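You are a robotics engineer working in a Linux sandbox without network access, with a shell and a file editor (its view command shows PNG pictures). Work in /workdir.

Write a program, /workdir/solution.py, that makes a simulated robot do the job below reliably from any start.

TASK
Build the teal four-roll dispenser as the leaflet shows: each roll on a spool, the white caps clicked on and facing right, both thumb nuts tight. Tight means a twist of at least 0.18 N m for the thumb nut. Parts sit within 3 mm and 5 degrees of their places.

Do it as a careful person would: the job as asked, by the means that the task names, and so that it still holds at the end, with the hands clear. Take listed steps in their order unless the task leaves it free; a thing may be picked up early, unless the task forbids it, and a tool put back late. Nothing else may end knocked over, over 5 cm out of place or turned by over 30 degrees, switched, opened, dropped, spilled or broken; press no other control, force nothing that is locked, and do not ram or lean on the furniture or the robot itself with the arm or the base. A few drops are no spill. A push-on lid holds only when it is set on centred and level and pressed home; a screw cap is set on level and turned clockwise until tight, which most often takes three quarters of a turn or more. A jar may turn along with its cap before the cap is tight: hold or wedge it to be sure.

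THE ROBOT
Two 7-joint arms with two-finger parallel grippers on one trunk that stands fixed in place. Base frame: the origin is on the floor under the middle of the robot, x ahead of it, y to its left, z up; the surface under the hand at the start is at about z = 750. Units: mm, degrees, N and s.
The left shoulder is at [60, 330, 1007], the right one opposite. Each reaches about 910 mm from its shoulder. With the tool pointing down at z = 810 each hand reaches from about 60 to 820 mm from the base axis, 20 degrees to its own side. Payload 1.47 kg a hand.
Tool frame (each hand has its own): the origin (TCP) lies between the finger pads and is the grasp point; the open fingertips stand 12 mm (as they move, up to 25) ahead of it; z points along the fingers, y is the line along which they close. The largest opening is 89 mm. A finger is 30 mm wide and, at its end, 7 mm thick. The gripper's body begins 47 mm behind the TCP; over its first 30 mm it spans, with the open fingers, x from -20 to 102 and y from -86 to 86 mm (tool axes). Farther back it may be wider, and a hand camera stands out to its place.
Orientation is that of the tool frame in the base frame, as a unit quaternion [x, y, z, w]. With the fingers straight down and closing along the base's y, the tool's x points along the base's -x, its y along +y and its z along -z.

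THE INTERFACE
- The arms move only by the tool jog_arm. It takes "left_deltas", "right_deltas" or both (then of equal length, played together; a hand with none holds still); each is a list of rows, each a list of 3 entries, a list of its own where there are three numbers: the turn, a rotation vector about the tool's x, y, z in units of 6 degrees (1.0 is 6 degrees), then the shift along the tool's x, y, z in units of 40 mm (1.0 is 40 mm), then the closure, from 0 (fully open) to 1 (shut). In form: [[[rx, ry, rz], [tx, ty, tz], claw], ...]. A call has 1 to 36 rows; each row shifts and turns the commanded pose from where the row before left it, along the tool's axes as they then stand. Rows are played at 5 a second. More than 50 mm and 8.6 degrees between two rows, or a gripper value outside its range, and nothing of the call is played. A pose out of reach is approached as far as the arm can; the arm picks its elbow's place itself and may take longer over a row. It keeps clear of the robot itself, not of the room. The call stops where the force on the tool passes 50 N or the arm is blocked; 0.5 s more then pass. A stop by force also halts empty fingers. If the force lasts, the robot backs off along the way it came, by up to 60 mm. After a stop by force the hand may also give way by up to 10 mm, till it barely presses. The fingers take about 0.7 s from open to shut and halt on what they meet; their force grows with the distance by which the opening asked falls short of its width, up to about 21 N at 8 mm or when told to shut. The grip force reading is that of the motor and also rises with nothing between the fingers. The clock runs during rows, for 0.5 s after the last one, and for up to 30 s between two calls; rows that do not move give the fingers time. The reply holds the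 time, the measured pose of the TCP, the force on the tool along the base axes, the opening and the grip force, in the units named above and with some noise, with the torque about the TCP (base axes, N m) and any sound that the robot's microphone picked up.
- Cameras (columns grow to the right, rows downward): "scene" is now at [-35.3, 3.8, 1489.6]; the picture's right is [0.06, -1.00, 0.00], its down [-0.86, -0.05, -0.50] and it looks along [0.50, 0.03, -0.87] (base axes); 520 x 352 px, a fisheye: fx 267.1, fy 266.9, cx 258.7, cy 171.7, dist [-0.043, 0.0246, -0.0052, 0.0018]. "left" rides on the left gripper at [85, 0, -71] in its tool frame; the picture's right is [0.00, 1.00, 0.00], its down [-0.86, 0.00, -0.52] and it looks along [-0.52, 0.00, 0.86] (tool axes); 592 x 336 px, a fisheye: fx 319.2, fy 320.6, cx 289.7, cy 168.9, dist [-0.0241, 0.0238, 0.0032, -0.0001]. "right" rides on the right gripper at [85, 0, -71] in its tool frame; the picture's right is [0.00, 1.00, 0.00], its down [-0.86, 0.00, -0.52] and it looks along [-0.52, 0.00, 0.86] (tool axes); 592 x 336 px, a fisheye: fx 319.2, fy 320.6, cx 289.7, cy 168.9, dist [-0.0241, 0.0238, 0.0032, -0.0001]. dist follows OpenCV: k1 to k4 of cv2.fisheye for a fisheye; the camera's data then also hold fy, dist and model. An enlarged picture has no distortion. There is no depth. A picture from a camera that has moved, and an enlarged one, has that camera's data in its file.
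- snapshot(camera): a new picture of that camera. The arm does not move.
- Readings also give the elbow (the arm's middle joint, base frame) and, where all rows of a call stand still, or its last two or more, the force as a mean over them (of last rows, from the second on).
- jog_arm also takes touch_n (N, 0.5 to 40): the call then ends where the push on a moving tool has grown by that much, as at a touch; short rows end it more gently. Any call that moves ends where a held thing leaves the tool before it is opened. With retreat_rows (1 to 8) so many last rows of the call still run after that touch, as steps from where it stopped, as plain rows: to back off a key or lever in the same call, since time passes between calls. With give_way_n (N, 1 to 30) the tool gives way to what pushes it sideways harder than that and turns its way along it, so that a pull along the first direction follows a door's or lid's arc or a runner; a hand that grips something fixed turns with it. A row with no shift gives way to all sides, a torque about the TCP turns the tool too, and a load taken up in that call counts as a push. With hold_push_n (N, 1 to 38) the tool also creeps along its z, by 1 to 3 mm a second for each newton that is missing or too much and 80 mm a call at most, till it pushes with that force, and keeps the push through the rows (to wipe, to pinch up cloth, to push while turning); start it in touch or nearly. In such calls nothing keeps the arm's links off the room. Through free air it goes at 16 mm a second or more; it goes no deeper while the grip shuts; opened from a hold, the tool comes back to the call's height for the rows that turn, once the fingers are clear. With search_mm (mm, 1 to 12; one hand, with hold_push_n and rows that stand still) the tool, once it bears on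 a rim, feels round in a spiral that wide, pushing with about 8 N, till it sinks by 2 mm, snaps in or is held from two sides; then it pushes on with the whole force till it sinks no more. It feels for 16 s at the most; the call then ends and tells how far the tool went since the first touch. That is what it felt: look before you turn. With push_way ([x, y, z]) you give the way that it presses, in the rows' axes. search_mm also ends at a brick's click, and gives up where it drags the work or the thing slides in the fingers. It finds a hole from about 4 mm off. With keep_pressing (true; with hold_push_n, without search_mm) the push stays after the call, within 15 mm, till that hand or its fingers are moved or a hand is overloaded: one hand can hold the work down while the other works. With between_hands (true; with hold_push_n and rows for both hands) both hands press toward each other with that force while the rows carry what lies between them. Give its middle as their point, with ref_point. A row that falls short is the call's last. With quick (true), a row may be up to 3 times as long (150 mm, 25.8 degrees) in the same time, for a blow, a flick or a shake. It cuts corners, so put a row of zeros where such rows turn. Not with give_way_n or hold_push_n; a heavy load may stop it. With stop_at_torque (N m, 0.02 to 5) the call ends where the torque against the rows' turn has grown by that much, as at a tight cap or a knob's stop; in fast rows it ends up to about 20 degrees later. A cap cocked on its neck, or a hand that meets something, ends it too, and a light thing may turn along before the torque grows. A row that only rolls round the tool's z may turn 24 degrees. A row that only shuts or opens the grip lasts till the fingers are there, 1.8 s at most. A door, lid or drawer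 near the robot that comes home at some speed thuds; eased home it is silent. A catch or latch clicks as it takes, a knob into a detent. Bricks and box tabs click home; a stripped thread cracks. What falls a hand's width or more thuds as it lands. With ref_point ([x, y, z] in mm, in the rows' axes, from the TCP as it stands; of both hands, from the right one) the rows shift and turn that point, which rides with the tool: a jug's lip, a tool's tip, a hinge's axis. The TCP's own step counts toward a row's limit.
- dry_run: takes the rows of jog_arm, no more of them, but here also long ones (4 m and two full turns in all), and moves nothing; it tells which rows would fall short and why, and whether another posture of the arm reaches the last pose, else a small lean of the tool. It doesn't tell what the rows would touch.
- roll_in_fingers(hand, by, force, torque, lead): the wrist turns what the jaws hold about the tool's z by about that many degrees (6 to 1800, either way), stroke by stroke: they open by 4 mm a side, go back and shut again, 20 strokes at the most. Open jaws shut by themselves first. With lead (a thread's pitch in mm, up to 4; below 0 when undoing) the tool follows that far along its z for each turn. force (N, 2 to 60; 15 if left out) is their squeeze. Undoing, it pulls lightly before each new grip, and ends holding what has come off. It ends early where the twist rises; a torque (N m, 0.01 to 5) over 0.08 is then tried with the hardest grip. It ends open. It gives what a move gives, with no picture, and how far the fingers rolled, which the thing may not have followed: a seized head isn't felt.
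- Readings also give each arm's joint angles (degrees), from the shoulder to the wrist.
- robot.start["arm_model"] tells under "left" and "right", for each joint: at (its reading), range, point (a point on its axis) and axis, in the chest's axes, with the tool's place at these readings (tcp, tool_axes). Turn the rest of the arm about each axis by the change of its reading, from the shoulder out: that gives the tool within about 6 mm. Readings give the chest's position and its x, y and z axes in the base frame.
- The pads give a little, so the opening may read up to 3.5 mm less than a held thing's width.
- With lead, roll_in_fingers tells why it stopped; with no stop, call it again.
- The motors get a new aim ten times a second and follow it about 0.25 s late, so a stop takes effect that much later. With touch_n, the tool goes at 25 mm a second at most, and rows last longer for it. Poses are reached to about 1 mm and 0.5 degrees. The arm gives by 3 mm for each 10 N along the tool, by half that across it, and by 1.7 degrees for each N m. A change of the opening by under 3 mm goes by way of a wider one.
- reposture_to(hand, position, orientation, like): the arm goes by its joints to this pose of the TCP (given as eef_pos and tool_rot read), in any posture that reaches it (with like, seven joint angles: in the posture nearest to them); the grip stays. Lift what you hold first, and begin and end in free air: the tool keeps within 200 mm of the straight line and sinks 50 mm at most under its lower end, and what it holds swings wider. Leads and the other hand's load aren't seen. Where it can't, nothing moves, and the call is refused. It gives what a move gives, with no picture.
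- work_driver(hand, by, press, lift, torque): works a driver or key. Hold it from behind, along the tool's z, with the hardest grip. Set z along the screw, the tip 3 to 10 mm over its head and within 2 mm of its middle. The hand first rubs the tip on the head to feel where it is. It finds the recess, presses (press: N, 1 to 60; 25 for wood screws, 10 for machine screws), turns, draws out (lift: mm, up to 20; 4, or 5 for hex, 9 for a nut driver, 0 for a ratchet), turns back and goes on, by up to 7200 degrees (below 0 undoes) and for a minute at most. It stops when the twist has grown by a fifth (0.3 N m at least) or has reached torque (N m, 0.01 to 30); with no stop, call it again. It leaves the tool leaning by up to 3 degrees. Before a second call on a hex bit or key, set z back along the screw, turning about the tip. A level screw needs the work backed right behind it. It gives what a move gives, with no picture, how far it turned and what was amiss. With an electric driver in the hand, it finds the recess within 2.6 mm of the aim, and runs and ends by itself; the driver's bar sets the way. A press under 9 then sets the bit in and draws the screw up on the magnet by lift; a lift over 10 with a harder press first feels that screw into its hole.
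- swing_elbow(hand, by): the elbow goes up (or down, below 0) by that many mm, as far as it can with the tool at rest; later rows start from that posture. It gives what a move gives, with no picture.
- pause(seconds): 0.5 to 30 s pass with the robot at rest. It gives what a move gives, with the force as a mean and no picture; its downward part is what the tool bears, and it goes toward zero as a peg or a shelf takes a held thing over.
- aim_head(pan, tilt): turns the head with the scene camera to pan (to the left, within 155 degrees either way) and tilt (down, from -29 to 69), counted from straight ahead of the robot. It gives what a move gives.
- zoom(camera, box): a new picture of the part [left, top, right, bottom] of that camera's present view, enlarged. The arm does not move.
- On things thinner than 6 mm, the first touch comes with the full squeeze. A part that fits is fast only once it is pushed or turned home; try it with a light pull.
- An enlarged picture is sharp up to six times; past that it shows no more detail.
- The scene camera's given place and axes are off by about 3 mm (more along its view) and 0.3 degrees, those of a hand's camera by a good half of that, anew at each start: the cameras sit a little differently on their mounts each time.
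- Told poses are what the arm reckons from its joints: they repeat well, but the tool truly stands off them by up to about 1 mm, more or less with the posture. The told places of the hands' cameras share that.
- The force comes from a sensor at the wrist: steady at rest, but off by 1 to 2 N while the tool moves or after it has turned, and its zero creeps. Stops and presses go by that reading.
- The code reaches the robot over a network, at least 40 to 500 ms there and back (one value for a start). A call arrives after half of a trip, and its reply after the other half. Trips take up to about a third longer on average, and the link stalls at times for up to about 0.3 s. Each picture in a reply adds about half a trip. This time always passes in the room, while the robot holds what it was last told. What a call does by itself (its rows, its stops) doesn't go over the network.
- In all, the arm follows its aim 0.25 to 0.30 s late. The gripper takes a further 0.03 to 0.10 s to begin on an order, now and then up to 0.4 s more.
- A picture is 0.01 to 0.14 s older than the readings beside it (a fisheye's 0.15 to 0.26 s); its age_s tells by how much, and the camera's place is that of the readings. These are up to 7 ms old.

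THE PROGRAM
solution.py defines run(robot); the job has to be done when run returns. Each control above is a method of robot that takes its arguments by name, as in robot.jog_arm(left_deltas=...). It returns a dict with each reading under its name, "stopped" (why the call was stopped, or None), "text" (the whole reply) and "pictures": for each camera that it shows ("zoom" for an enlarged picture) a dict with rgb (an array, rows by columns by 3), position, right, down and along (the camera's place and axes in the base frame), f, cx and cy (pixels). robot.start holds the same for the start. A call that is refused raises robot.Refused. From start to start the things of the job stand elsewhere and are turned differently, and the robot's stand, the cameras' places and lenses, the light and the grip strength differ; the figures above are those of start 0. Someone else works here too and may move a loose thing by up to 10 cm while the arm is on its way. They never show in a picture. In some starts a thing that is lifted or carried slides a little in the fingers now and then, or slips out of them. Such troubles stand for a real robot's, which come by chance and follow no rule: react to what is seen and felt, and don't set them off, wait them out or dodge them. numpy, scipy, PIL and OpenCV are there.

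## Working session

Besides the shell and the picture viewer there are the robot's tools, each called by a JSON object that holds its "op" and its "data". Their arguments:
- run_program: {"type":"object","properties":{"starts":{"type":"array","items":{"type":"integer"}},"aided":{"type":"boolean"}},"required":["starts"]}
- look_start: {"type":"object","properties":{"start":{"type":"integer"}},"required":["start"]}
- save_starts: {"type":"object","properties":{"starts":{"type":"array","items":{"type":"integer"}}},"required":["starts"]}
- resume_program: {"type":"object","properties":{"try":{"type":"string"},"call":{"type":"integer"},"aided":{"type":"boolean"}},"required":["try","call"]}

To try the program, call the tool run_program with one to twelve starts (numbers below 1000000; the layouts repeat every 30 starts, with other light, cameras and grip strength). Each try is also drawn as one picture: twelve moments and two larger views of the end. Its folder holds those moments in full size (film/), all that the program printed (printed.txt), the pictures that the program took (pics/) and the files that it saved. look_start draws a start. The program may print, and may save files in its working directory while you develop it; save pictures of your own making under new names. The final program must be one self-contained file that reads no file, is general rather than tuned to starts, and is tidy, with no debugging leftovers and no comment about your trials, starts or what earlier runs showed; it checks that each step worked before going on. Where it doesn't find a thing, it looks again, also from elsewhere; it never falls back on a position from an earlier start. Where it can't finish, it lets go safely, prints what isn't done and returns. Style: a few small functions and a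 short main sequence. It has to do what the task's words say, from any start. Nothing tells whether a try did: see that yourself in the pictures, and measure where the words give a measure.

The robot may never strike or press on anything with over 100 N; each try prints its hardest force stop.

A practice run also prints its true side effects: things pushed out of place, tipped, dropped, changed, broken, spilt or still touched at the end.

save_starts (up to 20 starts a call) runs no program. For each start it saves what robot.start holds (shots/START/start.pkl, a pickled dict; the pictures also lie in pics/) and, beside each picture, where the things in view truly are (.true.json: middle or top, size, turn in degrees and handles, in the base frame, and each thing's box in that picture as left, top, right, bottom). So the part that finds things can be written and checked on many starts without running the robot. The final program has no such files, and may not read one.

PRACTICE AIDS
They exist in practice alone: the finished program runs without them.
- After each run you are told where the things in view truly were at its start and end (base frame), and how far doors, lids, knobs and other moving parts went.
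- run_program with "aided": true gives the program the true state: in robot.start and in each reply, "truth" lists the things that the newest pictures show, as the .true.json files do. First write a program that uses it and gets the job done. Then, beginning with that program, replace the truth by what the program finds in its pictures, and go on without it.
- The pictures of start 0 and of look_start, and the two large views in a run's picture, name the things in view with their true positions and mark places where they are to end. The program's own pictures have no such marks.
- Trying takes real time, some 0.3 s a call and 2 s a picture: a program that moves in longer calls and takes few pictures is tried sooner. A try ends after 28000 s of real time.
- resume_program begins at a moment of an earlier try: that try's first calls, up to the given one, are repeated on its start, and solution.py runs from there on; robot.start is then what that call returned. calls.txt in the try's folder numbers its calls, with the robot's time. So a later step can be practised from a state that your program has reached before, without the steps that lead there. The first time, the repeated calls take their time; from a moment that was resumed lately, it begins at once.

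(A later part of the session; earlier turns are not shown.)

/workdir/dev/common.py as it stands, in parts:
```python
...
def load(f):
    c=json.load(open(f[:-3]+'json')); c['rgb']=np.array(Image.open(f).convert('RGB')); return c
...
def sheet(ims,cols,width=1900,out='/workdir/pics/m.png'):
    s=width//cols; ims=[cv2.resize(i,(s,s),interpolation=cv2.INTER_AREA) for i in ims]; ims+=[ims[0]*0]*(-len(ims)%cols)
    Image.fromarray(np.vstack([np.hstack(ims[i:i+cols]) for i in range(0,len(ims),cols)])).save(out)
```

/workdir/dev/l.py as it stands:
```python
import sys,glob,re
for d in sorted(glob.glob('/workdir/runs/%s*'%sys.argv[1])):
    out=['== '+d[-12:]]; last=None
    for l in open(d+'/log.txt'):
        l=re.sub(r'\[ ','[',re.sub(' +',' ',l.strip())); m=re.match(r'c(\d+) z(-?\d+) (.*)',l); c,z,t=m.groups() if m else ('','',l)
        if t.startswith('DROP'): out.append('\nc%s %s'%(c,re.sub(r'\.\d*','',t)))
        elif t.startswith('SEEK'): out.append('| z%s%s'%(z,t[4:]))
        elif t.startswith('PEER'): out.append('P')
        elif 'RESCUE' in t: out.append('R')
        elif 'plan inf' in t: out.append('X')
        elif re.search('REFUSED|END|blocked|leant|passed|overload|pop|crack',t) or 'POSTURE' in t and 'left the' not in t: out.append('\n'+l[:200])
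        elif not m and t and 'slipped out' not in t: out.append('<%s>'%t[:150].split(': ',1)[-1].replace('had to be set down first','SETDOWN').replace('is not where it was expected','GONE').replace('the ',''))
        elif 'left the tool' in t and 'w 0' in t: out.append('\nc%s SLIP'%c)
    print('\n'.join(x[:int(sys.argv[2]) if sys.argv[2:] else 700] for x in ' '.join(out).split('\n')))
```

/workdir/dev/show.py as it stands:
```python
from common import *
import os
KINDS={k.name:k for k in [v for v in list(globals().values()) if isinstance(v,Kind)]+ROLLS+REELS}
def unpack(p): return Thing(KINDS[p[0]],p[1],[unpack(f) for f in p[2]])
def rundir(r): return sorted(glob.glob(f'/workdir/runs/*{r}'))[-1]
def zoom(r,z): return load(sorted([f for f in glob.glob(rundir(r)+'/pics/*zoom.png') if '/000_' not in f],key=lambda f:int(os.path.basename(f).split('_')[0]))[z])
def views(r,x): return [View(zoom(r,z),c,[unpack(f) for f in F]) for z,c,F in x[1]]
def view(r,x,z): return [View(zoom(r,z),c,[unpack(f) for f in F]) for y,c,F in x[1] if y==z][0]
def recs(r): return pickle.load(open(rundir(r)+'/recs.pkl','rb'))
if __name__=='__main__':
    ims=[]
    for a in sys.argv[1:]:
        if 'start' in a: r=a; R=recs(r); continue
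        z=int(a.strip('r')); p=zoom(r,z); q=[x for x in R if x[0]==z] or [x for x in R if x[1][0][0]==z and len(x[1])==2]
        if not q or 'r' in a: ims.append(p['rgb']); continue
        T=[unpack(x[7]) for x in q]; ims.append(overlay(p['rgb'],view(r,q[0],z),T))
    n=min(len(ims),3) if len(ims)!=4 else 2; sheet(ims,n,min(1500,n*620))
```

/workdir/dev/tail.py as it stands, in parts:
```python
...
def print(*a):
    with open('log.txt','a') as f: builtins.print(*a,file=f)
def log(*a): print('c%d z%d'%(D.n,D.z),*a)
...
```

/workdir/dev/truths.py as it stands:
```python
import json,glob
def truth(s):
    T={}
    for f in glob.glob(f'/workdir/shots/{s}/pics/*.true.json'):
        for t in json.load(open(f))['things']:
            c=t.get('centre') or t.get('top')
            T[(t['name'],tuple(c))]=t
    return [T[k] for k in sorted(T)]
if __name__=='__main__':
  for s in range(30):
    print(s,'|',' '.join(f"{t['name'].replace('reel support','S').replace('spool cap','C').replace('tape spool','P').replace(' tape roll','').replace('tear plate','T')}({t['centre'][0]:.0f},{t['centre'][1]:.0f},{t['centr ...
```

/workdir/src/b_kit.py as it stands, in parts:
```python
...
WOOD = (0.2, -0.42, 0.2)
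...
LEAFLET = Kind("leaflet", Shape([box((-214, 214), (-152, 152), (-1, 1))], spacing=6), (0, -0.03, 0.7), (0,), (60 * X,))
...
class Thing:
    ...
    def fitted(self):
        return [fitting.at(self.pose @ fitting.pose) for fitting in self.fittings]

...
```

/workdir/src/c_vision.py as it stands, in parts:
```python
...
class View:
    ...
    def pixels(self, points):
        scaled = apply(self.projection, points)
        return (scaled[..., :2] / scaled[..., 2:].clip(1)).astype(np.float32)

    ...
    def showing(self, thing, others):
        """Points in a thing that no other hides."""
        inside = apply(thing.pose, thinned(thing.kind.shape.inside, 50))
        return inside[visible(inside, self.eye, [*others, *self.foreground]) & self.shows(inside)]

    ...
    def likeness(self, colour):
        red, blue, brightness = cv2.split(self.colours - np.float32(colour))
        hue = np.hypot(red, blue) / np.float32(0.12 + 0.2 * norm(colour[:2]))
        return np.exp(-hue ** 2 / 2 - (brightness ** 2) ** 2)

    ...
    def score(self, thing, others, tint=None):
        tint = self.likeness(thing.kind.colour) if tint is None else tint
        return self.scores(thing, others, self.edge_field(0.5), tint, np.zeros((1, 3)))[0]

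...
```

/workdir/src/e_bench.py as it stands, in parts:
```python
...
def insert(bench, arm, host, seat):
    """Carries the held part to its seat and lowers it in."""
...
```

{"op": "run_program", "data": {"starts": [21,23,24,27,3,18,9,16], "aided": true}}

```text
start 21: the program ran to its end; ended at 1555 s after 843 calls; force stops 0; side effects: none; picture: runs/043_start21/film.png
truly, at the start (base frame, mm): reel support middle [762.0, -122.0, 785.0], turned 180.0 degrees; reel support middle [720.0, -122.0, 785.0], turned 180.0 degrees; reel support middle [678.0, -122.0, 785.0], turned 180.0 degrees; tape spool middle [640.0, 133.0, 771.0], turned 180.0 degrees; orange tape roll middle [687.0, 51.0, 759.0], turned -173.0 degrees; tape spool middle [570.0, 133.0, 771.0], turned 180.0 degrees; green tape roll middle [332.0, 131.0, 759.0], turned -156.0 degrees; tape spool middle [500.0, 133.0, 771.0], turned 180.0 degrees; cream tape roll middle [768.0, 146.0, 759.0], turned -97.0 degrees; tape spool middle [430.0, 133.0, 771.0], turned 180.0 degrees; blue tape roll middle [780.0, 22.0, 759.0], turned -80.0 degrees; tear plate middle [535.0, 69.0, 764.0], turned 176.0 degrees; spool cap middle [323.0, 43.0, 765.0], turned 180.0 degrees; spool cap middle [323.0, -27.0, 765.0], turned 180.0 degrees; spool cap middle [323.0, -97.0, 765.0], turned 180.0 degrees; spool cap middle [323.0, -167.0, 765.0], turned 180.0 degrees
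truly, at the end (base frame, mm): reel support middle [492.0, -109.0, 787.0], turned -180.0 degrees; reel support middle [578.0, -109.0, 787.0], turned -180.0 degrees; reel support middle [535.0, -109.0, 787.0], turned -180.0 degrees; tape spool middle [604.0, -109.0, 806.0], turned 91.0 degrees; orange tape roll middle [599.0, -109.0, 805.0], turned 91.0 degrees; tape spool middle [519.0, -109.0, 806.0], turned 90.0 degrees; green tape roll middle [556.0, -110.0, 805.0], turned 90.0 degrees; tape spool middle [475.0, -110.0, 806.0], turned 90.0 degrees; cream tape roll middle [514.0, -109.0, 805.0], turned -90.0 degrees; tape spool middle [561.0, -110.0, 806.0], turned -89.0 degrees; blue tape roll middle [470.0, -110.0, 805.0], turned -90.0 degrees; tear plate middle [534.0, -9.0, 807.0], turned -180.0 degrees; spool cap middle [459.0, -110.0, 806.0], turned 69.0 degrees; spool cap middle [504.0, -109.0, 806.0], turned -90.0 degrees; spool cap middle [589.0, -109.0, 806.0], turned -89.0 degrees; spool cap middle [546.0, -110.0, 806.0], turned 90.0 degrees

start 23: the program ran to its end; ended at 2328 s after 1235 calls; force stops 0; side effects: none; picture: runs/043_start23/film.png
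truly, at the start (base frame, mm): reel support middle [762.0, -122.0, 785.0], turned 180.0 degrees; reel support middle [720.0, -122.0, 785.0], turned 180.0 degrees; reel support middle [678.0, -122.0, 785.0], turned 180.0 degrees; tape spool middle [640.0, 133.0, 771.0], turned 180.0 degrees; orange tape roll middle [685.0, -15.0, 759.0], turned -177.0 degrees; tape spool middle [570.0, 133.0, 771.0], turned -180.0 degrees; green tape roll middle [316.0, 138.0, 759.0], turned 1.0 degrees; tape spool middle [500.0, 133.0, 771.0], turned -180.0 degrees; cream tape roll middle [772.0, 105.0, 759.0], turned -45.0 degrees; tape spool middle [430.0, 133.0, 771.0], turned -180.0 degrees; blue tape roll middle [796.0, -15.0, 759.0], turned -94.0 degrees; tear plate middle [516.0, 75.0, 764.0], turned -178.0 degrees; spool cap middle [323.0, 43.0, 765.0], turned -180.0 degrees; spool cap middle [323.0, -27.0, 765.0], turned 180.0 degrees; spool cap middle [323.0, -97.0, 765.0], turned 180.0 degrees; spool cap middle [323.0, -167.0, 765.0], turned -180.0 degrees
truly, at the end (base frame, mm): reel support middle [492.0, -108.0, 787.0], turned -180.0 degrees; reel support middle [578.0, -108.0, 787.0], turned 0.0 degrees; reel support middle [535.0, -108.0, 787.0], turned -180.0 degrees; tape spool middle [604.0, -108.0, 806.0], turned 90.0 degrees; orange tape roll middle [599.0, -108.0, 805.0], turned 90.0 degrees; tape spool middle [518.0, -108.0, 806.0], turned 90.0 degrees; green tape roll middle [556.0, -108.0, 805.0], turned -90.0 degrees; tape spool middle [475.0, -108.0, 806.0], turned 91.0 degrees; cream tape roll middle [513.0, -108.0, 805.0], turned 90.0 degrees; tape spool middle [561.0, -108.0, 806.0], turned 90.0 degrees; blue tape roll middle [470.0, -108.0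, 805.0], turned -90.0 degrees; tear plate middle [536.0, -9.0, 807.0], turned -180.0 degrees; spool cap middle [546.0, -108.0, 806.0], turned -90.0 degrees; spool cap middle [589.0, -108.0, 806.0], turned -90.0 degrees; spool cap middle [503.0, -108.0, 806.0], turned -90.0 degrees; spool cap middle [460.0, -108.0, 806.0], turned -89.0 degrees

start 24: the program ran to its end; ended at 1990 s after 1188 calls; force stops 0; side effects: none; picture: runs/043_start24/film.png
truly, at the start (base frame, mm): reel support middle [762.0, -122.0, 785.0], turned 180.0 degrees; reel support middle [720.0, -122.0, 785.0], turned 180.0 degrees; reel support middle [678.0, -122.0, 785.0], turned 180.0 degrees; tape spool middle [640.0, 133.0, 771.0], turned 180.0 degrees; orange tape roll middle [685.0, 40.0, 759.0], turned 180.0 degrees; tape spool middle [559.0, 176.0, 765.0], turned 0.0 degrees; green tape roll middle [340.0, 143.0, 759.0], turned -178.0 degrees; tape spool middle [500.0, 133.0, 771.0], turned 180.0 degrees; cream tape roll middle [786.0, 83.0, 759.0], turned 94.0 degrees; tape spool middle [430.0, 133.0, 771.0], turned 180.0 degrees; blue tape roll middle [766.0, -10.0, 759.0], turned 90.0 degrees; tear plate middle [531.0, 58.0, 764.0], turned 178.0 degrees; spool cap middle [323.0, 43.0, 765.0], turned 180.0 degrees; spool cap middle [323.0, -27.0, 765.0], turned 180.0 degrees; spool cap middle [323.0, -97.0, 765.0], turned 180.0 degrees; spool cap middle [323.0, -167.0, 765.0], turned 180.0 degrees
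truly, at the end (base frame, mm): reel support middle [492.0, -109.0, 787.0], turned 180.0 degrees; reel support middle [578.0, -109.0, 787.0], turned -180.0 degrees; reel support middle [535.0, -109.0, 787.0], turned 180.0 degrees; tape spool middle [604.0, -110.0, 806.0], turned 90.0 degrees; orange tape roll middle [598.0, -110.0, 805.0], turned 90.0 degrees; tape spool middle [518.0, -109.0, 806.0], turned -90.0 degrees; green tape roll middle [557.0, -109.0, 805.0], turned 90.0 degrees; tape spool middle [475.0, -109.0, 806.0], turned 90.0 degrees; cream tape roll middle [513.0, -109.0, 805.0], turned 90.0 degrees; tape spool middle [562.0, -109.0, 806.0], turned 90.0 degrees; blue tape roll middle [469.0, -109.0, 805.0], turned 90.0 degrees; tear plate middle [534.0, -8.0, 807.0], turned 180.0 degrees; spool cap middle [459.0, -109.0, 806.0], turned 90.0 degrees; spool cap middle [503.0, -109.0, 806.0], turned -89.0 degrees; spool cap middle [588.0, -110.0, 806.0], turned -95.0 degrees; spool cap middle [546.0, -109.0, 806.0], turned 90.0 degrees

start 27: the program ran to its end; ended at 1439 s after 821 calls; force stops 0; side effects: none; picture: runs/043_start27/film.png
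truly, at the start (base frame, mm): reel support middle [762.0, -122.0, 785.0], turned 180.0 degrees; reel support middle [720.0, -122.0, 785.0], turned 180.0 degrees; reel support middle [678.0, -122.0, 785.0], turned 180.0 degrees; tape spool middle [640.0, 133.0, 771.0], turned 180.0 degrees; orange tape roll middle [693.0, -29.0, 759.0], turned 165.0 degrees; tape spool middle [570.0, 133.0, 771.0], turned -180.0 degrees; green tape roll middle [335.0, 134.0, 759.0], turned 128.0 degrees; tape spool middle [500.0, 133.0, 771.0], turned -180.0 degrees; cream tape roll middle [750.0, 114.0, 759.0], turned -112.0 degrees; tape spool middle [430.0, 133.0, 771.0], turned -180.0 degrees; blue tape roll middle [804.0, -35.0, 759.0], turned 145.0 degrees; tear plate middle [533.0, 61.0, 764.0], turned -175.0 degrees; spool cap middle [323.0, 43.0, 765.0], turned -180.0 degrees; spool cap middle [323.0, -27.0, 765.0], turned 180.0 degrees; spool cap middle [323.0, -97.0, 765.0], turned 180.0 degrees; spool cap middle [323.0, -167.0, 765.0], turned -180.0 degrees
truly, at the end (base frame, mm): reel support middle [492.0, -108.0, 787.0], turned -180.0 degrees; reel support middle [578.0, -109.0, 787.0], turned 180.0 degrees; reel support middle [535.0, -108.0, 787.0], turned 180.0 degrees; tape spool middle [605.0, -109.0, 806.0], turned 90.0 degrees; orange tape roll middle [600.0, -109.0, 805.0], turned 90.0 degrees; tape spool middle [520.0, -109.0, 806.0], turned 90.0 degrees; green tape roll middle [557.0, -109.0, 805.0], turned -90.0 degrees; tape spool middle [477.0, -109.0, 806.0], turned -90.0 degrees; cream tape roll middle [514.0, -109.0, 805.0], turned 90.0 degrees; tape spool middle [562.0, -109.0, 806.0], turned -90.0 degrees; blue tape roll middle [471.0,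 -109.0, 805.0], turned 90.0 degrees; tear plate middle [535.0, -9.0, 807.0], turned 180.0 degrees; spool cap middle [461.0, -109.0, 806.0], turned -90.0 degrees; spool cap middle [590.0, -109.0, 806.0], turned 90.0 degrees; spool cap middle [547.0, -109.0, 806.0], turned 89.0 degrees; spool cap middle [504.0, -109.0, 806.0], turned -90.0 degrees

start 3: the program ran to its end; ended at 1704 s after 913 calls; force stops 0; side effects: none; picture: runs/043_start3/film.png
truly, at the start (base frame, mm): reel support middle [762.0, -122.0, 785.0], turned 180.0 degrees; reel support middle [720.0, -122.0, 785.0], turned 180.0 degrees; reel support middle [678.0, -122.0, 785.0], turned 180.0 degrees; tape spool middle [640.0, 133.0, 771.0], turned 180.0 degrees; orange tape roll middle [682.0, 53.0, 759.0], turned -180.0 degrees; tape spool middle [570.0, 133.0, 771.0], turned 180.0 degrees; green tape roll middle [333.0, 127.0, 759.0], turned 6.0 degrees; tape spool middle [500.0, 133.0, 771.0], turned 180.0 degrees; cream tape roll middle [759.0, 163.0, 759.0], turned -17.0 degrees; tape spool middle [430.0, 133.0, 771.0], turned 180.0 degrees; blue tape roll middle [776.0, 46.0, 759.0], turned -148.0 degrees; tear plate middle [535.0, 61.0, 764.0], turned 180.0 degrees; spool cap middle [323.0, 43.0, 765.0], turned 180.0 degrees; spool cap middle [323.0, -27.0, 765.0], turned 180.0 degrees; spool cap middle [323.0, -97.0, 765.0], turned 180.0 degrees; spool cap middle [323.0, -167.0, 765.0], turned 180.0 degrees
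truly, at the end (base frame, mm): reel support middle [491.0, -111.0, 787.0], turned 179.0 degrees; reel support middle [577.0, -113.0, 787.0], turned 178.0 degrees; reel support middle [534.0, -112.0, 787.0], turned -2.0 degrees; tape spool middle [604.0, -113.0, 806.0], turned 88.0 degrees; orange tape roll middle [599.0, -113.0, 805.0], turned 88.0 degrees; tape spool middle [519.0, -112.0, 806.0], turned 89.0 degrees; green tape roll middle [557.0, -113.0, 805.0], turned -92.0 degrees; tape spool middle [475.0, -110.0, 806.0], turned -91.0 degrees; cream tape roll middle [513.0, -112.0, 805.0], turned -91.0 degrees; tape spool middle [561.0, -113.0, 806.0], turned 88.0 degrees; blue tape roll middle [470.0, -110.0, 805.0], turned -91.0 degrees; tear plate middle [536.0, -12.0, 807.0], turned 178.0 degrees; spool cap middle [460.0, -110.0, 806.0], turned -91.0 degrees; spool cap middle [546.0, -112.0, 806.0], turned 88.0 degrees; spool cap middle [503.0, -111.0, 806.0], turned 89.0 degrees; spool cap middle [589.0, -113.0, 806.0], turned -91.0 degrees

start 18: the program ran to its end; ended at 883 s after 483 calls; force stops 0; side effects: none; picture: runs/043_start18/film.png
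truly, at the start (base frame, mm): reel support middle [762.0, -172.0, 785.0], turned 180.0 degrees; reel support middle [720.0, -172.0, 785.0], turned 180.0 degrees; reel support middle [678.0, -172.0, 785.0], turned 180.0 degrees; tape spool middle [640.0, 83.0, 771.0], turned 180.0 degrees; orange tape roll middle [699.0, -82.0, 759.0], turned -180.0 degrees; tape spool middle [570.0, 83.0, 771.0], turned -180.0 degrees; green tape roll middle [324.0, 111.0, 759.0], turned 38.0 degrees; tape spool middle [500.0, 83.0, 771.0], turned -180.0 degrees; cream tape roll middle [801.0, 81.0, 759.0], turned 79.0 degrees; tape spool middle [430.0, 83.0, 771.0], turned -180.0 degrees; blue tape roll middle [789.0, -71.0, 759.0], turned 116.0 degrees; tear plate middle [535.0, 11.0, 764.0], turned 180.0 degrees; spool cap middle [323.0, -7.0, 765.0], turned -180.0 degrees; spool cap middle [323.0, -77.0, 765.0], turned 180.0 degrees; spool cap middle [323.0, -147.0, 765.0], turned 180.0 degrees; spool cap middle [323.0, -253.0, 760.0], turned -14.0 degrees
truly, at the end (base frame, mm): reel support middle [762.0, -172.0, 785.0], turned 180.0 degrees; reel support middle [720.0, -172.0, 785.0], turned 180.0 degrees; reel support middle [678.0, -172.0, 785.0], turned 180.0 degrees; tape spool middle [640.0, 83.0, 771.0], turned 180.0 degrees; orange tape roll middle [699.0, -82.0, 759.0], turned -180.0 degrees; tape spool middle [570.0, 83.0, 771.0], turned -180.0 degrees; green tape roll middle [324.0, 111.0, 759.0], turned 38.0 degrees; tape spool middle [500.0, 83.0, 771.0], turned -180.0 degrees; cream tape roll middle [801.0, 81.0, 759.0], turned 79.0 degrees; tape spool middle [430.0, 83.0, 771.0], turned -180.0 degrees; blue tape roll middle [789.0, -71.0, 759.0],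 turned 116.0 degrees; tear plate middle [535.0, 11.0, 764.0], turned 180.0 degrees; spool cap middle [323.0, -7.0, 765.0], turned -180.0 degrees; spool cap middle [323.0, -77.0, 765.0], turned 180.0 degrees; spool cap middle [323.0, -147.0, 765.0], turned 180.0 degrees; spool cap middle [323.0, -253.0, 760.0], turned -14.0 degrees

start 9: the program ran to its end; ended at 4150 s after 2218 calls; force stops 0; side effects: none; picture: runs/043_start9/film.png
truly, at the start (base frame, mm): reel support middle [762.0, -222.0, 785.0], turned 180.0 degrees; reel support middle [720.0, -222.0, 785.0], turned 180.0 degrees; reel support middle [678.0, -222.0, 785.0], turned 180.0 degrees; tape spool middle [640.0, 33.0, 771.0], turned 180.0 degrees; orange tape roll middle [677.0, -82.0, 759.0], turned -178.0 degrees; tape spool middle [570.0, 33.0, 771.0], turned -180.0 degrees; green tape roll middle [299.0, 88.0, 759.0], turned -130.0 degrees; tape spool middle [484.0, 77.0, 765.0], turned -163.0 degrees; cream tape roll middle [793.0, 9.0, 759.0], turned 180.0 degrees; tape spool middle [392.0, 40.0, 765.0], turned -91.0 degrees; blue tape roll middle [782.0, -82.0, 759.0], turned -122.0 degrees; tear plate middle [535.0, -39.0, 764.0], turned 180.0 degrees; spool cap middle [323.0, -57.0, 765.0], turned -180.0 degrees; spool cap middle [323.0, -127.0, 765.0], turned 180.0 degrees; spool cap middle [323.0, -197.0, 765.0], turned 180.0 degrees; spool cap middle [300.0, -266.0, 761.0], turned 114.0 degrees
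truly, at the end (base frame, mm): reel support middle [534.0, -208.0, 787.0], turned 180.0 degrees; reel support middle [577.0, -208.0, 787.0], turned 180.0 degrees; reel support middle [492.0, -208.0, 787.0], turned -180.0 degrees; tape spool middle [603.0, -208.0, 806.0], turned 90.0 degrees; orange tape roll middle [598.0, -208.0, 805.0], turned 90.0 degrees; tape spool middle [678.0, -30.0, 765.0], turned 22.0 degrees; green tape roll middle [555.0, -208.0, 805.0], turned 90.0 degrees; tape spool middle [499.0, 33.0, 771.0], turned 141.0 degrees; cream tape roll middle [680.0, -30.0, 769.0], turned -177.0 degrees; tape spool middle [560.0, -208.0, 806.0], turned 90.0 degrees; blue tape roll middle [782.0, -82.0, 759.0], turned -122.0 degrees; tear plate middle [534.0, -109.0, 807.0], turned 180.0 degrees; spool cap middle [588.0, -208.0, 806.0], turned -90.0 degrees; spool cap middle [323.0, -127.0, 765.0], turned 180.0 degrees; spool cap middle [545.0, -208.0, 806.0], turned -91.0 degrees; spool cap middle [682.0, -31.0, 780.0], turned 9.0 degrees

start 16: the program ran to its end; ended at 1762 s after 1033 calls; force stops 0; side effects: none; picture: runs/043_start16/film.png
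truly, at the start (base frame, mm): reel support middle [762.0, -172.0, 785.0], turned 180.0 degrees; reel support middle [720.0, -172.0, 785.0], turned 180.0 degrees; reel support middle [678.0, -172.0, 785.0], turned 180.0 degrees; tape spool middle [640.0, 83.0, 771.0], turned 180.0 degrees; orange tape roll middle [715.0, -77.0, 759.0], turned 180.0 degrees; tape spool middle [570.0, 83.0, 771.0], turned 180.0 degrees; green tape roll middle [309.0, 81.0, 759.0], turned 124.0 degrees; tape spool middle [500.0, 83.0, 771.0], turned 180.0 degrees; cream tape roll middle [722.0, 30.0, 759.0], turned 119.0 degrees; tape spool middle [415.0, 107.0, 767.0], turned 165.0 degrees; blue tape roll middle [798.0, -75.0, 759.0], turned 100.0 degrees; tear plate middle [518.0, 21.0, 764.0], turned -179.0 degrees; spool cap middle [323.0, -7.0, 765.0], turned 180.0 degrees; spool cap middle [323.0, -77.0, 765.0], turned 180.0 degrees; spool cap middle [323.0, -147.0, 765.0], turned 180.0 degrees; spool cap middle [323.0, -217.0, 765.0], turned 180.0 degrees
truly, at the end (base frame, mm): reel support middle [535.0, -158.0, 787.0], turned 180.0 degrees; reel support middle [578.0, -158.0, 787.0], turned 180.0 degrees; reel support middle [492.0, -158.0, 787.0], turned 180.0 degrees; tape spool middle [605.0, -158.0, 806.0], turned 90.0 degrees; orange tape roll middle [600.0, -158.0, 805.0], turned -90.0 degrees; tape spool middle [519.0, -158.0, 806.0], turned 90.0 degrees; green tape roll middle [557.0, -158.0, 805.0], turned 90.0 degrees; tape spool middle [476.0, -158.0, 806.0], turned 90.0 degrees; cream tape roll middle [514.0, -158.0, 805.0], turned 90.0 degrees; tape spool middle [562.0, -158.0, 806.0], turned -90.0 degrees; blue tape roll middle [471.0, -158.0, 805.0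], turned 90.0 degrees; tear plate middle [535.0, -59.0, 807.0], turned 180.0 degrees; spool cap middle [460.0, -158.0, 806.0], turned 90.0 degrees; spool cap middle [589.0, -158.0, 806.0], turned 90.0 degrees; spool cap middle [547.0, -158.0, 806.0], turned 90.0 degrees; spool cap middle [503.0, -158.0, 806.0], turned -90.0 degrees
```

```bash
cd /workdir && head -45 runs/043_start18/log.txt | cut -c1-200; grep -v "^c" runs/043_start18/log.txt | sort | uniq -c | cut -c1-150
```

```text
c0 z-1 STEP finding the kit t=0 cpu=1
c9 z0 cal [ 1.  -0.5 -3.  -0.  -0.  -0. ]
c12 z1 cal [ 0.5  0.9 -1.   0.  -0.   0. ]
c16 z3   see leaflet 0.45 [ 515.5 -381.6  882. ] t60.0 moved [ 515.5 -381.6  882. ] 
c23 z4   see base 0.65 [ 534.3 -159.2  750.2] t0.0 moved [4.1 0.  0.2] 
c29 z6   see support 0.31 [ 719.1 -171.7  785. ] t0.0 moved [ 719.1 -171.7  785. ] ERR [-0.9  0.3 -0. ] t0
finding the kit: the support is not where it was expected
c32 z7 cal [ 1.  -0.5 -3.   0.  -0.  -0. ]
c34 z8 cal [ 0.5  0.9 -1.   0.  -0.   0. ]
c38 z10   see leaflet 0.54 [ 522.8 -386.   881.9] t60.0 moved [ 522.8 -386.   881.9] 
c45 z11   see base 0.77 [ 534.6 -160.2  750.2] t0.0 moved [-0.5 -0.8  0.2] 
c51 z13   see support 0.32 [ 719.4 -172.1  785. ] t0.0 moved [ 719.4 -172.1  785. ] ERR [-0.6 -0.1 -0. ] t0
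finding the kit: the support is not where it was expected
c54 z14 cal [ 1.  -0.5 -2.9  0.  -0.  -0. ]
c56 z15 cal [ 0.5  0.9 -1.   0.  -0.   0. ]
c60 z17   see leaflet 0.55 [ 523.4 -387.3  881.9] t60.0 moved [ 523.4 -387.3  881.9] 
c67 z18   see base 0.79 [ 535.2 -160.7  750.2] t0.0 moved [-0.6 -0.2  0.2] 
c73 z20   see support 0.32 [ 720.2 -172.9  785. ] t0.0 moved [ 720.2 -172.9  785. ] ERR [ 0.2 -0.9 -0. ] t0
finding the kit: the support is not where it was expected
c76 z21 cal [ 1.  -0.5 -3.   0.  -0.  -0. ]
c78 z22 cal [ 0.5  0.9 -1.   0.   0.   0. ]
c82 z24   see leaflet 0.55 [ 523.9 -387.9  882. ] t60.0 moved [ 523.9 -387.9  882. ] 
c89 z25   see base 0.77 [ 534.6 -159.   750.3] t0.0 moved [-1.8  1.9  0.3] 
c95 z27   see support 0.32 [ 719.7 -171.1  785. ] t0.0 moved [ 719.7 -171.1  785. ] ERR [-0.3  0.9 -0. ] t0
finding the kit: the support is not where it was expected
c98 z28 cal [ 1.  -0.5 -3.   0.  -0.  -0. ]
c100 z29 cal [ 0.5  0.9 -1.   0.   0.   0. ]
c104 z31   see leaflet 0.54 [ 523.4 -386.4  882. ] t60.0 moved [ 523.4 -386.4  882. ] 
c111 z32   see base 0.78 [ 534.9 -158.3  750.3] t0.0 moved [-1.   1.2  0.3] 
c117 z34   see support 0.31 [ 720.2 -170.9  785. ] t0.0 moved [ 720.2 -170.9  785. ] ERR [ 0.2  1.1 -0. ] t0
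finding the kit: the support is not where it was expected
c120 z35 cal [ 1.  -0.5 -3.   0.  -0.  -0. ]
c122 z36 cal [ 0.5  0.9 -1.   0.  -0.   0. ]
c126 z38   see leaflet 0.55 [ 523.  -386.1  882. ] t60.0 moved [ 523.  -386.1  882. ] 
c133 z39   see base 0.64 [ 534.2 -158.8  750.3] t0.0 moved [-1.8 -0.   0.2] 
c139 z41   see support 0.32 [ 719.3 -171.1  785. ] t0.0 moved [ 719.3 -171.1  785. ] ERR [-0.7  0.9 -0. ] t0
finding the kit: the support is not where it was expected
c142 z42 cal [ 1.  -0.5 -3.   0.  -0.  -0. ]
c144 z43 cal [ 0.5  0.9 -1.1  0.  -0.   0. ]
c148 z45   see leaflet 0.54 [ 522.1 -386.3  882. ] t60.0 moved [ 522.1 -386.3  882. ] 
c155 z46   see base 0.67 [ 534.2 -159.1  750.2] t0.0 moved [-1.3 -0.1  0.2] 
c161 z48   see support 0.31 [ 719.3 -171.4  785. ] t0.0 moved [ 719.3 -171.4  785. ] ERR [-0.7  0.6 -0. ] t0
finding the kit: the support is not where it was expected
c164 z49 cal [ 1.  -0.5 -3.   0.  -0.  -0. ]
c166 z50 cal [ 0.5  0.9 -1.   0.  -0.   0. ]
      1 Not done: finding the kit, support 1, support 2, support 3, tear plate, thumb nut 1, thumb nut 2, making the orange reel, hanging the orange r
     20 finding the kit: the support is not where it was expected
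```

```bash
cd /workdir && cat > /tmp/t.py <<'E'
import sys; sys.path.insert(0,'/workdir/dev')
from show import *
ims=[]
for d in sorted(glob.glob('/workdir/runs/04[23]*')):
    r=d.split('/')[-1]; x=[x for x in recs(r) if x[3][0]=='support'][0]; v=views(r,x)[0]; t=unpack(x[7]); O=[unpack(o) for o in x[4]]
    c,w=v.pixels(v.showing(t,[*O,*t.fitted()])).astype(int).T
    L=[o for o in O if o.kind is LEAFLET][0]; c2,w2=v.pixels(v.showing(L,[])).astype(int).T; l=v.colours[w2,c2]; l=l[l[:,2]>=np.median(l[:,2])]
    print(r,'%.2f'%x[6],'edge %.2f'%v.score(t,O,np.ones(v.light.shape[:2],np.float32)),np.median(v.colours[w,c],axis=0),'leaflet',np.median(l,axis=0),'wood',np.median(v.colours[v.table*v.likeness(WOOD)>.35],axis=0))
    if r in('043_start18','043_start16'): ims.append(zoom(r,x[0])['rgb'])
sheet(ims,2,1400)
E
python /tmp/t.py
```

```text
042_start10 0.57 edge 0.57 [-0.01 -0.05 -0.56] leaflet [-0.02 -0.05  0.71] wood [ 0.19 -0.29 -0.09]
042_start13 0.47 edge 0.56 [ 0.12 -0.12 -0.53] leaflet [ 0.09 -0.1   0.76] wood [ 0.29 -0.34 -0.09]
042_start15 0.54 edge 0.54 [ 0.07 -0.06 -0.61] leaflet [ 0.06 -0.06  0.7 ] wood [ 0.27 -0.29 -0.1 ]
042_start19 0.56 edge 0.56 [ 0.06 -0.04 -0.62] leaflet [ 0.04 -0.04  0.75] wood [ 0.25 -0.28 -0.09]
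042_start5 0.55 edge 0.55 [ 0.01 -0.01 -0.58] leaflet [ 0.   -0.03  0.74] wood [ 0.21 -0.26 -0.08]
042_start7 0.56 edge 0.56 [ 0.04 -0.1  -0.54] leaflet [ 0.02 -0.08  0.76] wood [ 0.23 -0.33 -0.08]
043_start16 0.54 edge 0.54 [ 0.02 -0.06 -0.64] leaflet [ 0.01 -0.07  0.72] wood [ 0.22 -0.32 -0.09]
043_start18 0.31 edge 0.59 [ 0.19 -0.17 -0.55] leaflet [ 0.15 -0.15  0.74] wood [ 0.35 -0.37 -0.02]
043_start21 0.54 edge 0.54 [ 0.08 -0.02 -0.57] leaflet [ 0.05 -0.04  0.73] wood [ 0.26 -0.27 -0.1 ]
043_start23 0.57 edge 0.57 [-0.   -0.01 -0.58] leaflet [-0.   -0.02  0.74] wood [ 0.2  -0.25 -0.11]
043_start24 0.56 edge 0.56 [-0.01 -0.01 -0.6 ] leaflet [-0.01 -0.02  0.73] wood [ 0.2  -0.26 -0.09]
043_start27 0.54 edge 0.54 [ 0.03 -0.03 -0.53] leaflet [ 0.02 -0.03  0.73] wood [ 0.23 -0.27 -0.07]
043_start3 0.56 edge 0.56 [ 0.02 -0.02 -0.6 ] leaflet [ 0.02 -0.03  0.74] wood [ 0.23 -0.26 -0.08]
043_start9 0.55 edge 0.55 [ 0.01 -0.05 -0.56] leaflet [-0.   -0.07  0.72] wood [ 0.21 -0.3  -0.08]
```

View /workdir/pics/m.png

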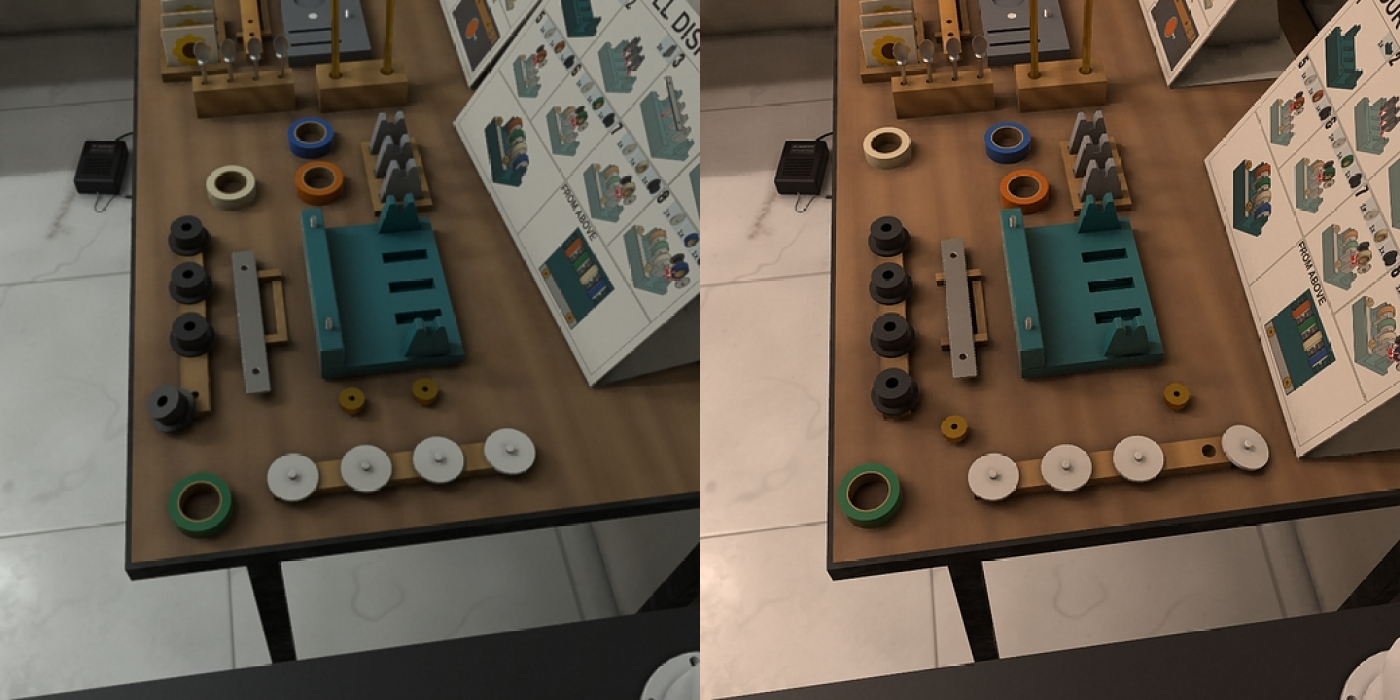

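{"op": "save_starts", "data": {"starts": [1000,1001,1002,1003,1004,1005,1006,1007,1008,1009,1010,1011,1012,1013,1014,1015,1016,1017,1018,1019]}}

```text
shots/1000: start.pkl, pics/000_scene.true.json, pics/000_right.true.json, pics/000_left.true.json
shots/1001: start.pkl, pics/000_scene.true.json, pics/000_right.true.json, pics/000_left.true.json
shots/1002: start.pkl, pics/000_scene.true.json, pics/000_right.true.json, pics/000_left.true.json
shots/1003: start.pkl, pics/000_scene.true.json, pics/000_right.true.json, pics/000_left.true.json
shots/1004: start.pkl, pics/000_scene.true.json, pics/000_right.true.json, pics/000_left.true.json
shots/1005: start.pkl, pics/000_scene.true.json, pics/000_right.true.json, pics/000_left.true.json
shots/1006: start.pkl, pics/000_scene.true.json, pics/000_right.true.json, pics/000_left.true.json
shots/1007: start.pkl, pics/000_scene.true.json, pics/000_right.true.json, pics/000_left.true.json
shots/1008: start.pkl, pics/000_scene.true.json, pics/000_right.true.json, pics/000_left.true.json
shots/1009: start.pkl, pics/000_scene.true.json, pics/000_right.true.json, pics/000_left.true.json
shots/1010: start.pkl, pics/000_scene.true.json, pics/000_right.true.json, pics/000_left.true.json
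shots/1011: start.pkl, pics/000_scene.true.json, pics/000_right.true.json, pics/000_left.true.json
shots/1012: start.pkl, pics/000_scene.true.json, pics/000_right.true.json, pics/000_left.true.json
shots/1013: start.pkl, pics/000_scene.true.json, pics/000_right.true.json, pics/000_left.true.json
shots/1014: start.pkl, pics/000_scene.true.json, pics/000_right.true.json, pics/000_left.true.json
shots/1015: start.pkl, pics/000_scene.true.json, pics/000_right.true.json, pics/000_left.true.json
shots/1016: start.pkl, pics/000_scene.true.json, pics/000_right.true.json, pics/000_left.true.json
shots/1017: start.pkl, pics/000_scene.true.json, pics/000_right.true.json, pics/000_left.true.json
shots/1018: start.pkl, pics/000_scene.true.json, pics/000_right.true.json, pics/000_left.true.json
shots/1019: start.pkl, pics/000_scene.true.json, pics/000_right.true.json, pics/000_left.true.json
```

```bash
cd /workdir; ls shots | tr '\n' ' '; python dev/l.py 043 600
```

```text
0 1 10 1000 1001 1002 1003 1004 1005 1006 1007 1008 1009 1010 1011 1012 1013 1014 1015 1016 1017 1018 1019 11 12 13 14 15 16 17 18 19 2 20 21 22 23 24 25 26 27 28 29 3 4 5 6 7 8 9 == /043_start16 
c79 DROP support [689 -145 868] | z15 support 0.77 [653 -91 766] t97 R R <support SETDOWN> | z19 support 0.73 [660 -8 757] t89 R R <support SETDOWN> | z23 support 0.77 [383 40 781] t1 
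c309 DROP thumb nut [455 -74 851] | z45 thumb nut 0.81 [447 -113 774] t179 R R <thumb nut SETDOWN> | z49 thumb nut 0.87 [411 13 761] t2 
c411 DROP spool [414 115 795] | z59 spool 0.83 [406 115 771] t18 
c472 DROP orange roll [651 71 828] | z67 orange roll 0.85 [666 38 778] t90 R R 
c505 z68 REFUSED reposture_to {'hand': 'left', 'position': [388.2582049071752, -0.44558900249956057, 889.4347254860368], 'like': [27.1309176425867, 5.73776792507898, 1.7693345308407766, 130.4562483278 <it found no way there; nothing moved> | z71 orange roll 0.91 [706 -30 760] t1 ERR [0.6 0.1 1.1] t180 
c703 DROP green reel [494 -21 877] | z96 green reel 0.83 [525 26 769] t166 R R <green reel SETDOWN> | z100 green reel 0.77 [413 -12 779] t90 
c835 DROP cap [333 -209 851] | z111 cap 0.85 [457 -218 762] t19 <The dispenser is built.> 
c1033 z132 END t=1762 cpu=312
== /043_start18 <support GONE> <support GONE> <support GONE> <support GONE> <support GONE> <support GONE> <support GONE> <support GONE> <support GONE> <support GONE> <support GONE> <support GONE> <support GONE> <support GONE> <support GONE> <support GONE> <support GONE> <support GONE> <support GONE> <support GONE> <finding kit, support 1, support 2, support 3, tear plate, thumb nut 1, thumb nut 2, making orange reel, hanging orange reel, mak> 
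c483 z157 END t=882 cpu=382
== /043_start21 
c79 DROP support [535 -108 857] | z15 support 0.75 [425 -212 759] t89 R R R R <support SETDOWN> | z21 support 0.73 [389 -10 757] t89 R R <support SETDOWN> | z25 support 0.74 [710 -31 782] t0 
c438 DROP green roll [331 131 787] | z63 green roll 0.86 [325 138 758] t1 <fingers met something on their way down> | z67 green roll 0.86 [314 109 759] t0 
c627 DROP cap [455 31 852] | z86 cap 0.76 [427 26 761] t2 
c728 DROP blue roll [733 54 843] | z99 blue roll 0.92 [728 48 760] t1 <The dispenser is built.> 
c843 z112 END t=1555 cpu=248
== /043_start23 
c49 DROP support [579 -109 856] | z11 support 0.85 [553 -108 777] t90 R R <support SETDOWN> | z15 support 0.79 [688 65 756] t92 R R 
c110 SLIP | z19 support 0.80 [689 57 755] t92 R R <support SETDOWN> | z23 support 0.71 [386 93 782] t3 
c244 SLIP | z35 support 0.77 [489 -56 787] t102 R R <support SETDOWN> | z39 support 0.80 [686 67 767] t102 R R <support SETDOWN> | z43 support 0.78 [737 51 766] t104 ERR [0.9 1.3 -5.2] t102 R R <support SETDOWN> | z47 support 0.74 [744 37 781] t0 
c444 DROP thumb nut [504 -14 843] | z59 thumb nut 0.88 [506 -14 816] t1 
c537 DROP orange roll [686 39 813] | z73 orange roll 0.86 [683 36 760] t1 
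c650 DROP orange reel [662 10 880] | z87 orange reel 0.79 [653 4 777] t90 
c715 DROP green roll [432 132 820] | z95 green roll 0.86 [454 133 784] t34 
c842 DROP cream roll [645 115 827] | z112 cream roll 0.93 [668 38 759] t1 ERR [0.5 0.2 0.3] t180 
c980 DROP blue roll [531 124 845] | z129 blue roll 0.89 [515 107 779] t52 
c1082 DROP blue reel [502 15 881] | z141 blue reel 0.89 [532 92 766] t13 
c1116 SLIP | z145 blue reel 0.88 [550 101 767] t15 
c1142 SLIP | z149 blue reel 0.89 [525 84 769] t13 R R <blue reel SETDOWN> | z155 blue reel 0.87 [412 68 769] t2 <The dispenser is built.> 
c1235 z158 END t=2328 cpu=473
== /043_start24 
c48 DROP support [581 -108 869] | z11 support 0.73 [575 -101 780] t93 R R <support SETDOWN> | z16 support 0.73 [386 68 757] t91 R R <support SETDOWN> | z20 support 0.66 [383 65 756] t90 R R R R R X <there is no way to grip it> R R R R <support SETDOWN> | z32 support 0.74 [378 -136 780] t0 
c363 SLIP <stopped (left hand): held thing left tool; commanded pose is now measured one> | z52 thumb nut 0.88 [399 -91 761] t1 
c421 DROP thumb nut [441 -9 851] | z61 thumb nut 0.72 [442 -10 822] t1 
c623 DROP cap [389 51 808] | z88 cap 0.81 [366 32 762] t157 R R <cap SETDOWN> | z92 cap 0.84 [679 96 763] t2 
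c692 SLIP | z96 cap 0.83 [510 66 761] t162 R R <cap SETDOWN> | z100 cap 0.84 [682 -34 759] t176 R R R <cap SETDOWN> | z105 cap 0.85 [681 18 759] t179 R R <cap SETDOWN> | z109 cap 0.82 [679 103 761] t2 
c974 DROP cream reel [604 46 896] | z132 cream reel 0.68 [835 35 779] t90 <fingers met something on their way down> | z136 cream reel 0.72 [834 35 779] t90 
c1076 DROP blue roll [571 77 860] | z146 blue roll 0.92 [559 100 772] t0 <The dispenser is built.> 
c1188 z159 END t=1990 cpu=402
== /043_start27 
c114 DROP support [627 -85 870 ] | z19 support 0.79 [665 -42 776] t92 R R <support SETDOWN> | z23 support 0.75 [762 19 781] t0 
c345 DROP cap [323 -28 827] | z51 cap 0.81 [384 -19 758] t179 R R <cap SETDOWN> | z55 cap 0.85 [736 52 760] t7 
c580 DROP cream roll [751 112 787] | z80 cream roll 0.93 [746 108 760] t1 <it tipped over in fingers> 
c774 SLIP | z104 blue reel 0.89 [503 131 781] t13 <The dispenser is built.> 
c821 z107 END t=1439 cpu=223
== s/043_start3 
c80 DROP support [626 -114 869] 
c83 SLIP | z15 support 0.76 [577 -110 824] t90 R R <support SETDOWN> | z19 support 0.75 [711 -34 782] t0 
c189 DROP support [595 -91 869] | z27 support 0.76 [601 -118 802] t0 R R <support SETDOWN> | z31 support 0.74 [710 116 780] t0 | z33 orange roll 0.92 [679 -25 760] t0 
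c537 DROP green reel [488 44 877] | z75 green reel 0.81 [503 30 779] t36 R R <green reel SETDOWN> | z80 green reel 0.84 [684 12 769] t3 
c709 DROP cream reel [513 -111 851] 
c712 SLIP <stopped (left hand): held thing left tool; commanded pose is now measured one> | z96 cream reel 0.70 [514 -112 805] t90 
c756 SLIP | z103 blue roll 0.89 [700 52 760] t1 
c852 DROP blue reel [472 -110 874] <it tipped over in fingers> | z116 blue reel 0.81 [661 88 769] t13 <The dispenser is built.> 
c913 z119 END t=1704 cpu=319
== s/043_start9 
c113 DROP support [664 -220 869] P | z20 support 0.30 [417 -342 785] t18 ERR [-118.1 -133.2 -1.9] t0 MISSING support P | z23 support 0.70 [647 -219 779] t0 R R <support SETDOWN> | z27 support 0.69 [709 -7 779] t0 
c319 DROP spool [427 36 809] | z49 spool 0.81 [431 35 777] t0 
c381 DROP orange roll [672 -63 829] | z58 orange roll 0.87 [677 -27 760] t0 <it does not sit right> | z92 cap 0.70 [571 34 788] t2 <cap did not click> | z101 cap 0.57 [591 68 783] t139 ERR [-1.2 -1.1 4.6] t17 | z103 spool 0.47 [773 -81 764] t150 ERR [171.3 128.8 -37.4] t90 MISSING spool P P P P P P P <it does not go in> | z120 spool 0.38 [784 -81 760] t171 ERR [181.5 127.5 -41. ] t90 cream roll 0.39 [780 -87 770] t6 ERR [373.4 -55.1 0.8] t0 MISSING spool MISSING cream roll | z122 spool 0.63 [408 -31 770] t178 ERR [0.3 0.9 10.4] t0 cream roll 0.95 [407 -31 770] t0 X X R R R <cream roll SETDOWN>
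c2214 SLIP <making cream reel, hanging cream reel, making blue reel, hanging blue reel> 
c2218 z321 END t=4150 cpu=849
```

```bash
cd /workdir && cat > dev/cast.py <<'E'
from common import *
def cols(rgb):
    l=2*np.log(cv2.GaussianBlur(16*np.sqrt(rgb.astype(np.float32)+4),(0,0),0.8)); r,g,b=cv2.split(l); return np.dstack([r-g,b-g,g-np.median(g)])
if __name__=='__main__':
    ims=[]
    for s in sorted(map(int,[d.split('/')[-1] for d in glob.glob('/workdir/shots/*')])):
        if s not in (18,13,1000,1001,1002,1003,1004,1005): continue
        P=pickle.load(open(f'/workdir/shots/{s}/start.pkl','rb'))['pictures']; row=[]
        for c in ('scene','left','right'):
            C=cols(P[c]['rgb']).reshape(-1,3); C=C[C[:,2]>-.7]
            H=np.histogram2d(C[:,1],C[:,0],bins=80,range=[(-.8,.4),(-.5,.7)])[0]; H=cv2.resize(np.uint8(255*(H/H.max())**.4),(160,160),interpolation=0); H=np.dstack([H]*3); H[107,:,0]=200; H[:,67,0]=200
            row+=[cv2.resize(P[c]['rgb'],(270,160)),H]
        ims.append(np.hstack(row))
    Image.fromarray(np.vstack(ims)).save('/workdir/pics/m.png')
E
python dev/cast.py
```

```text
(no output)
```

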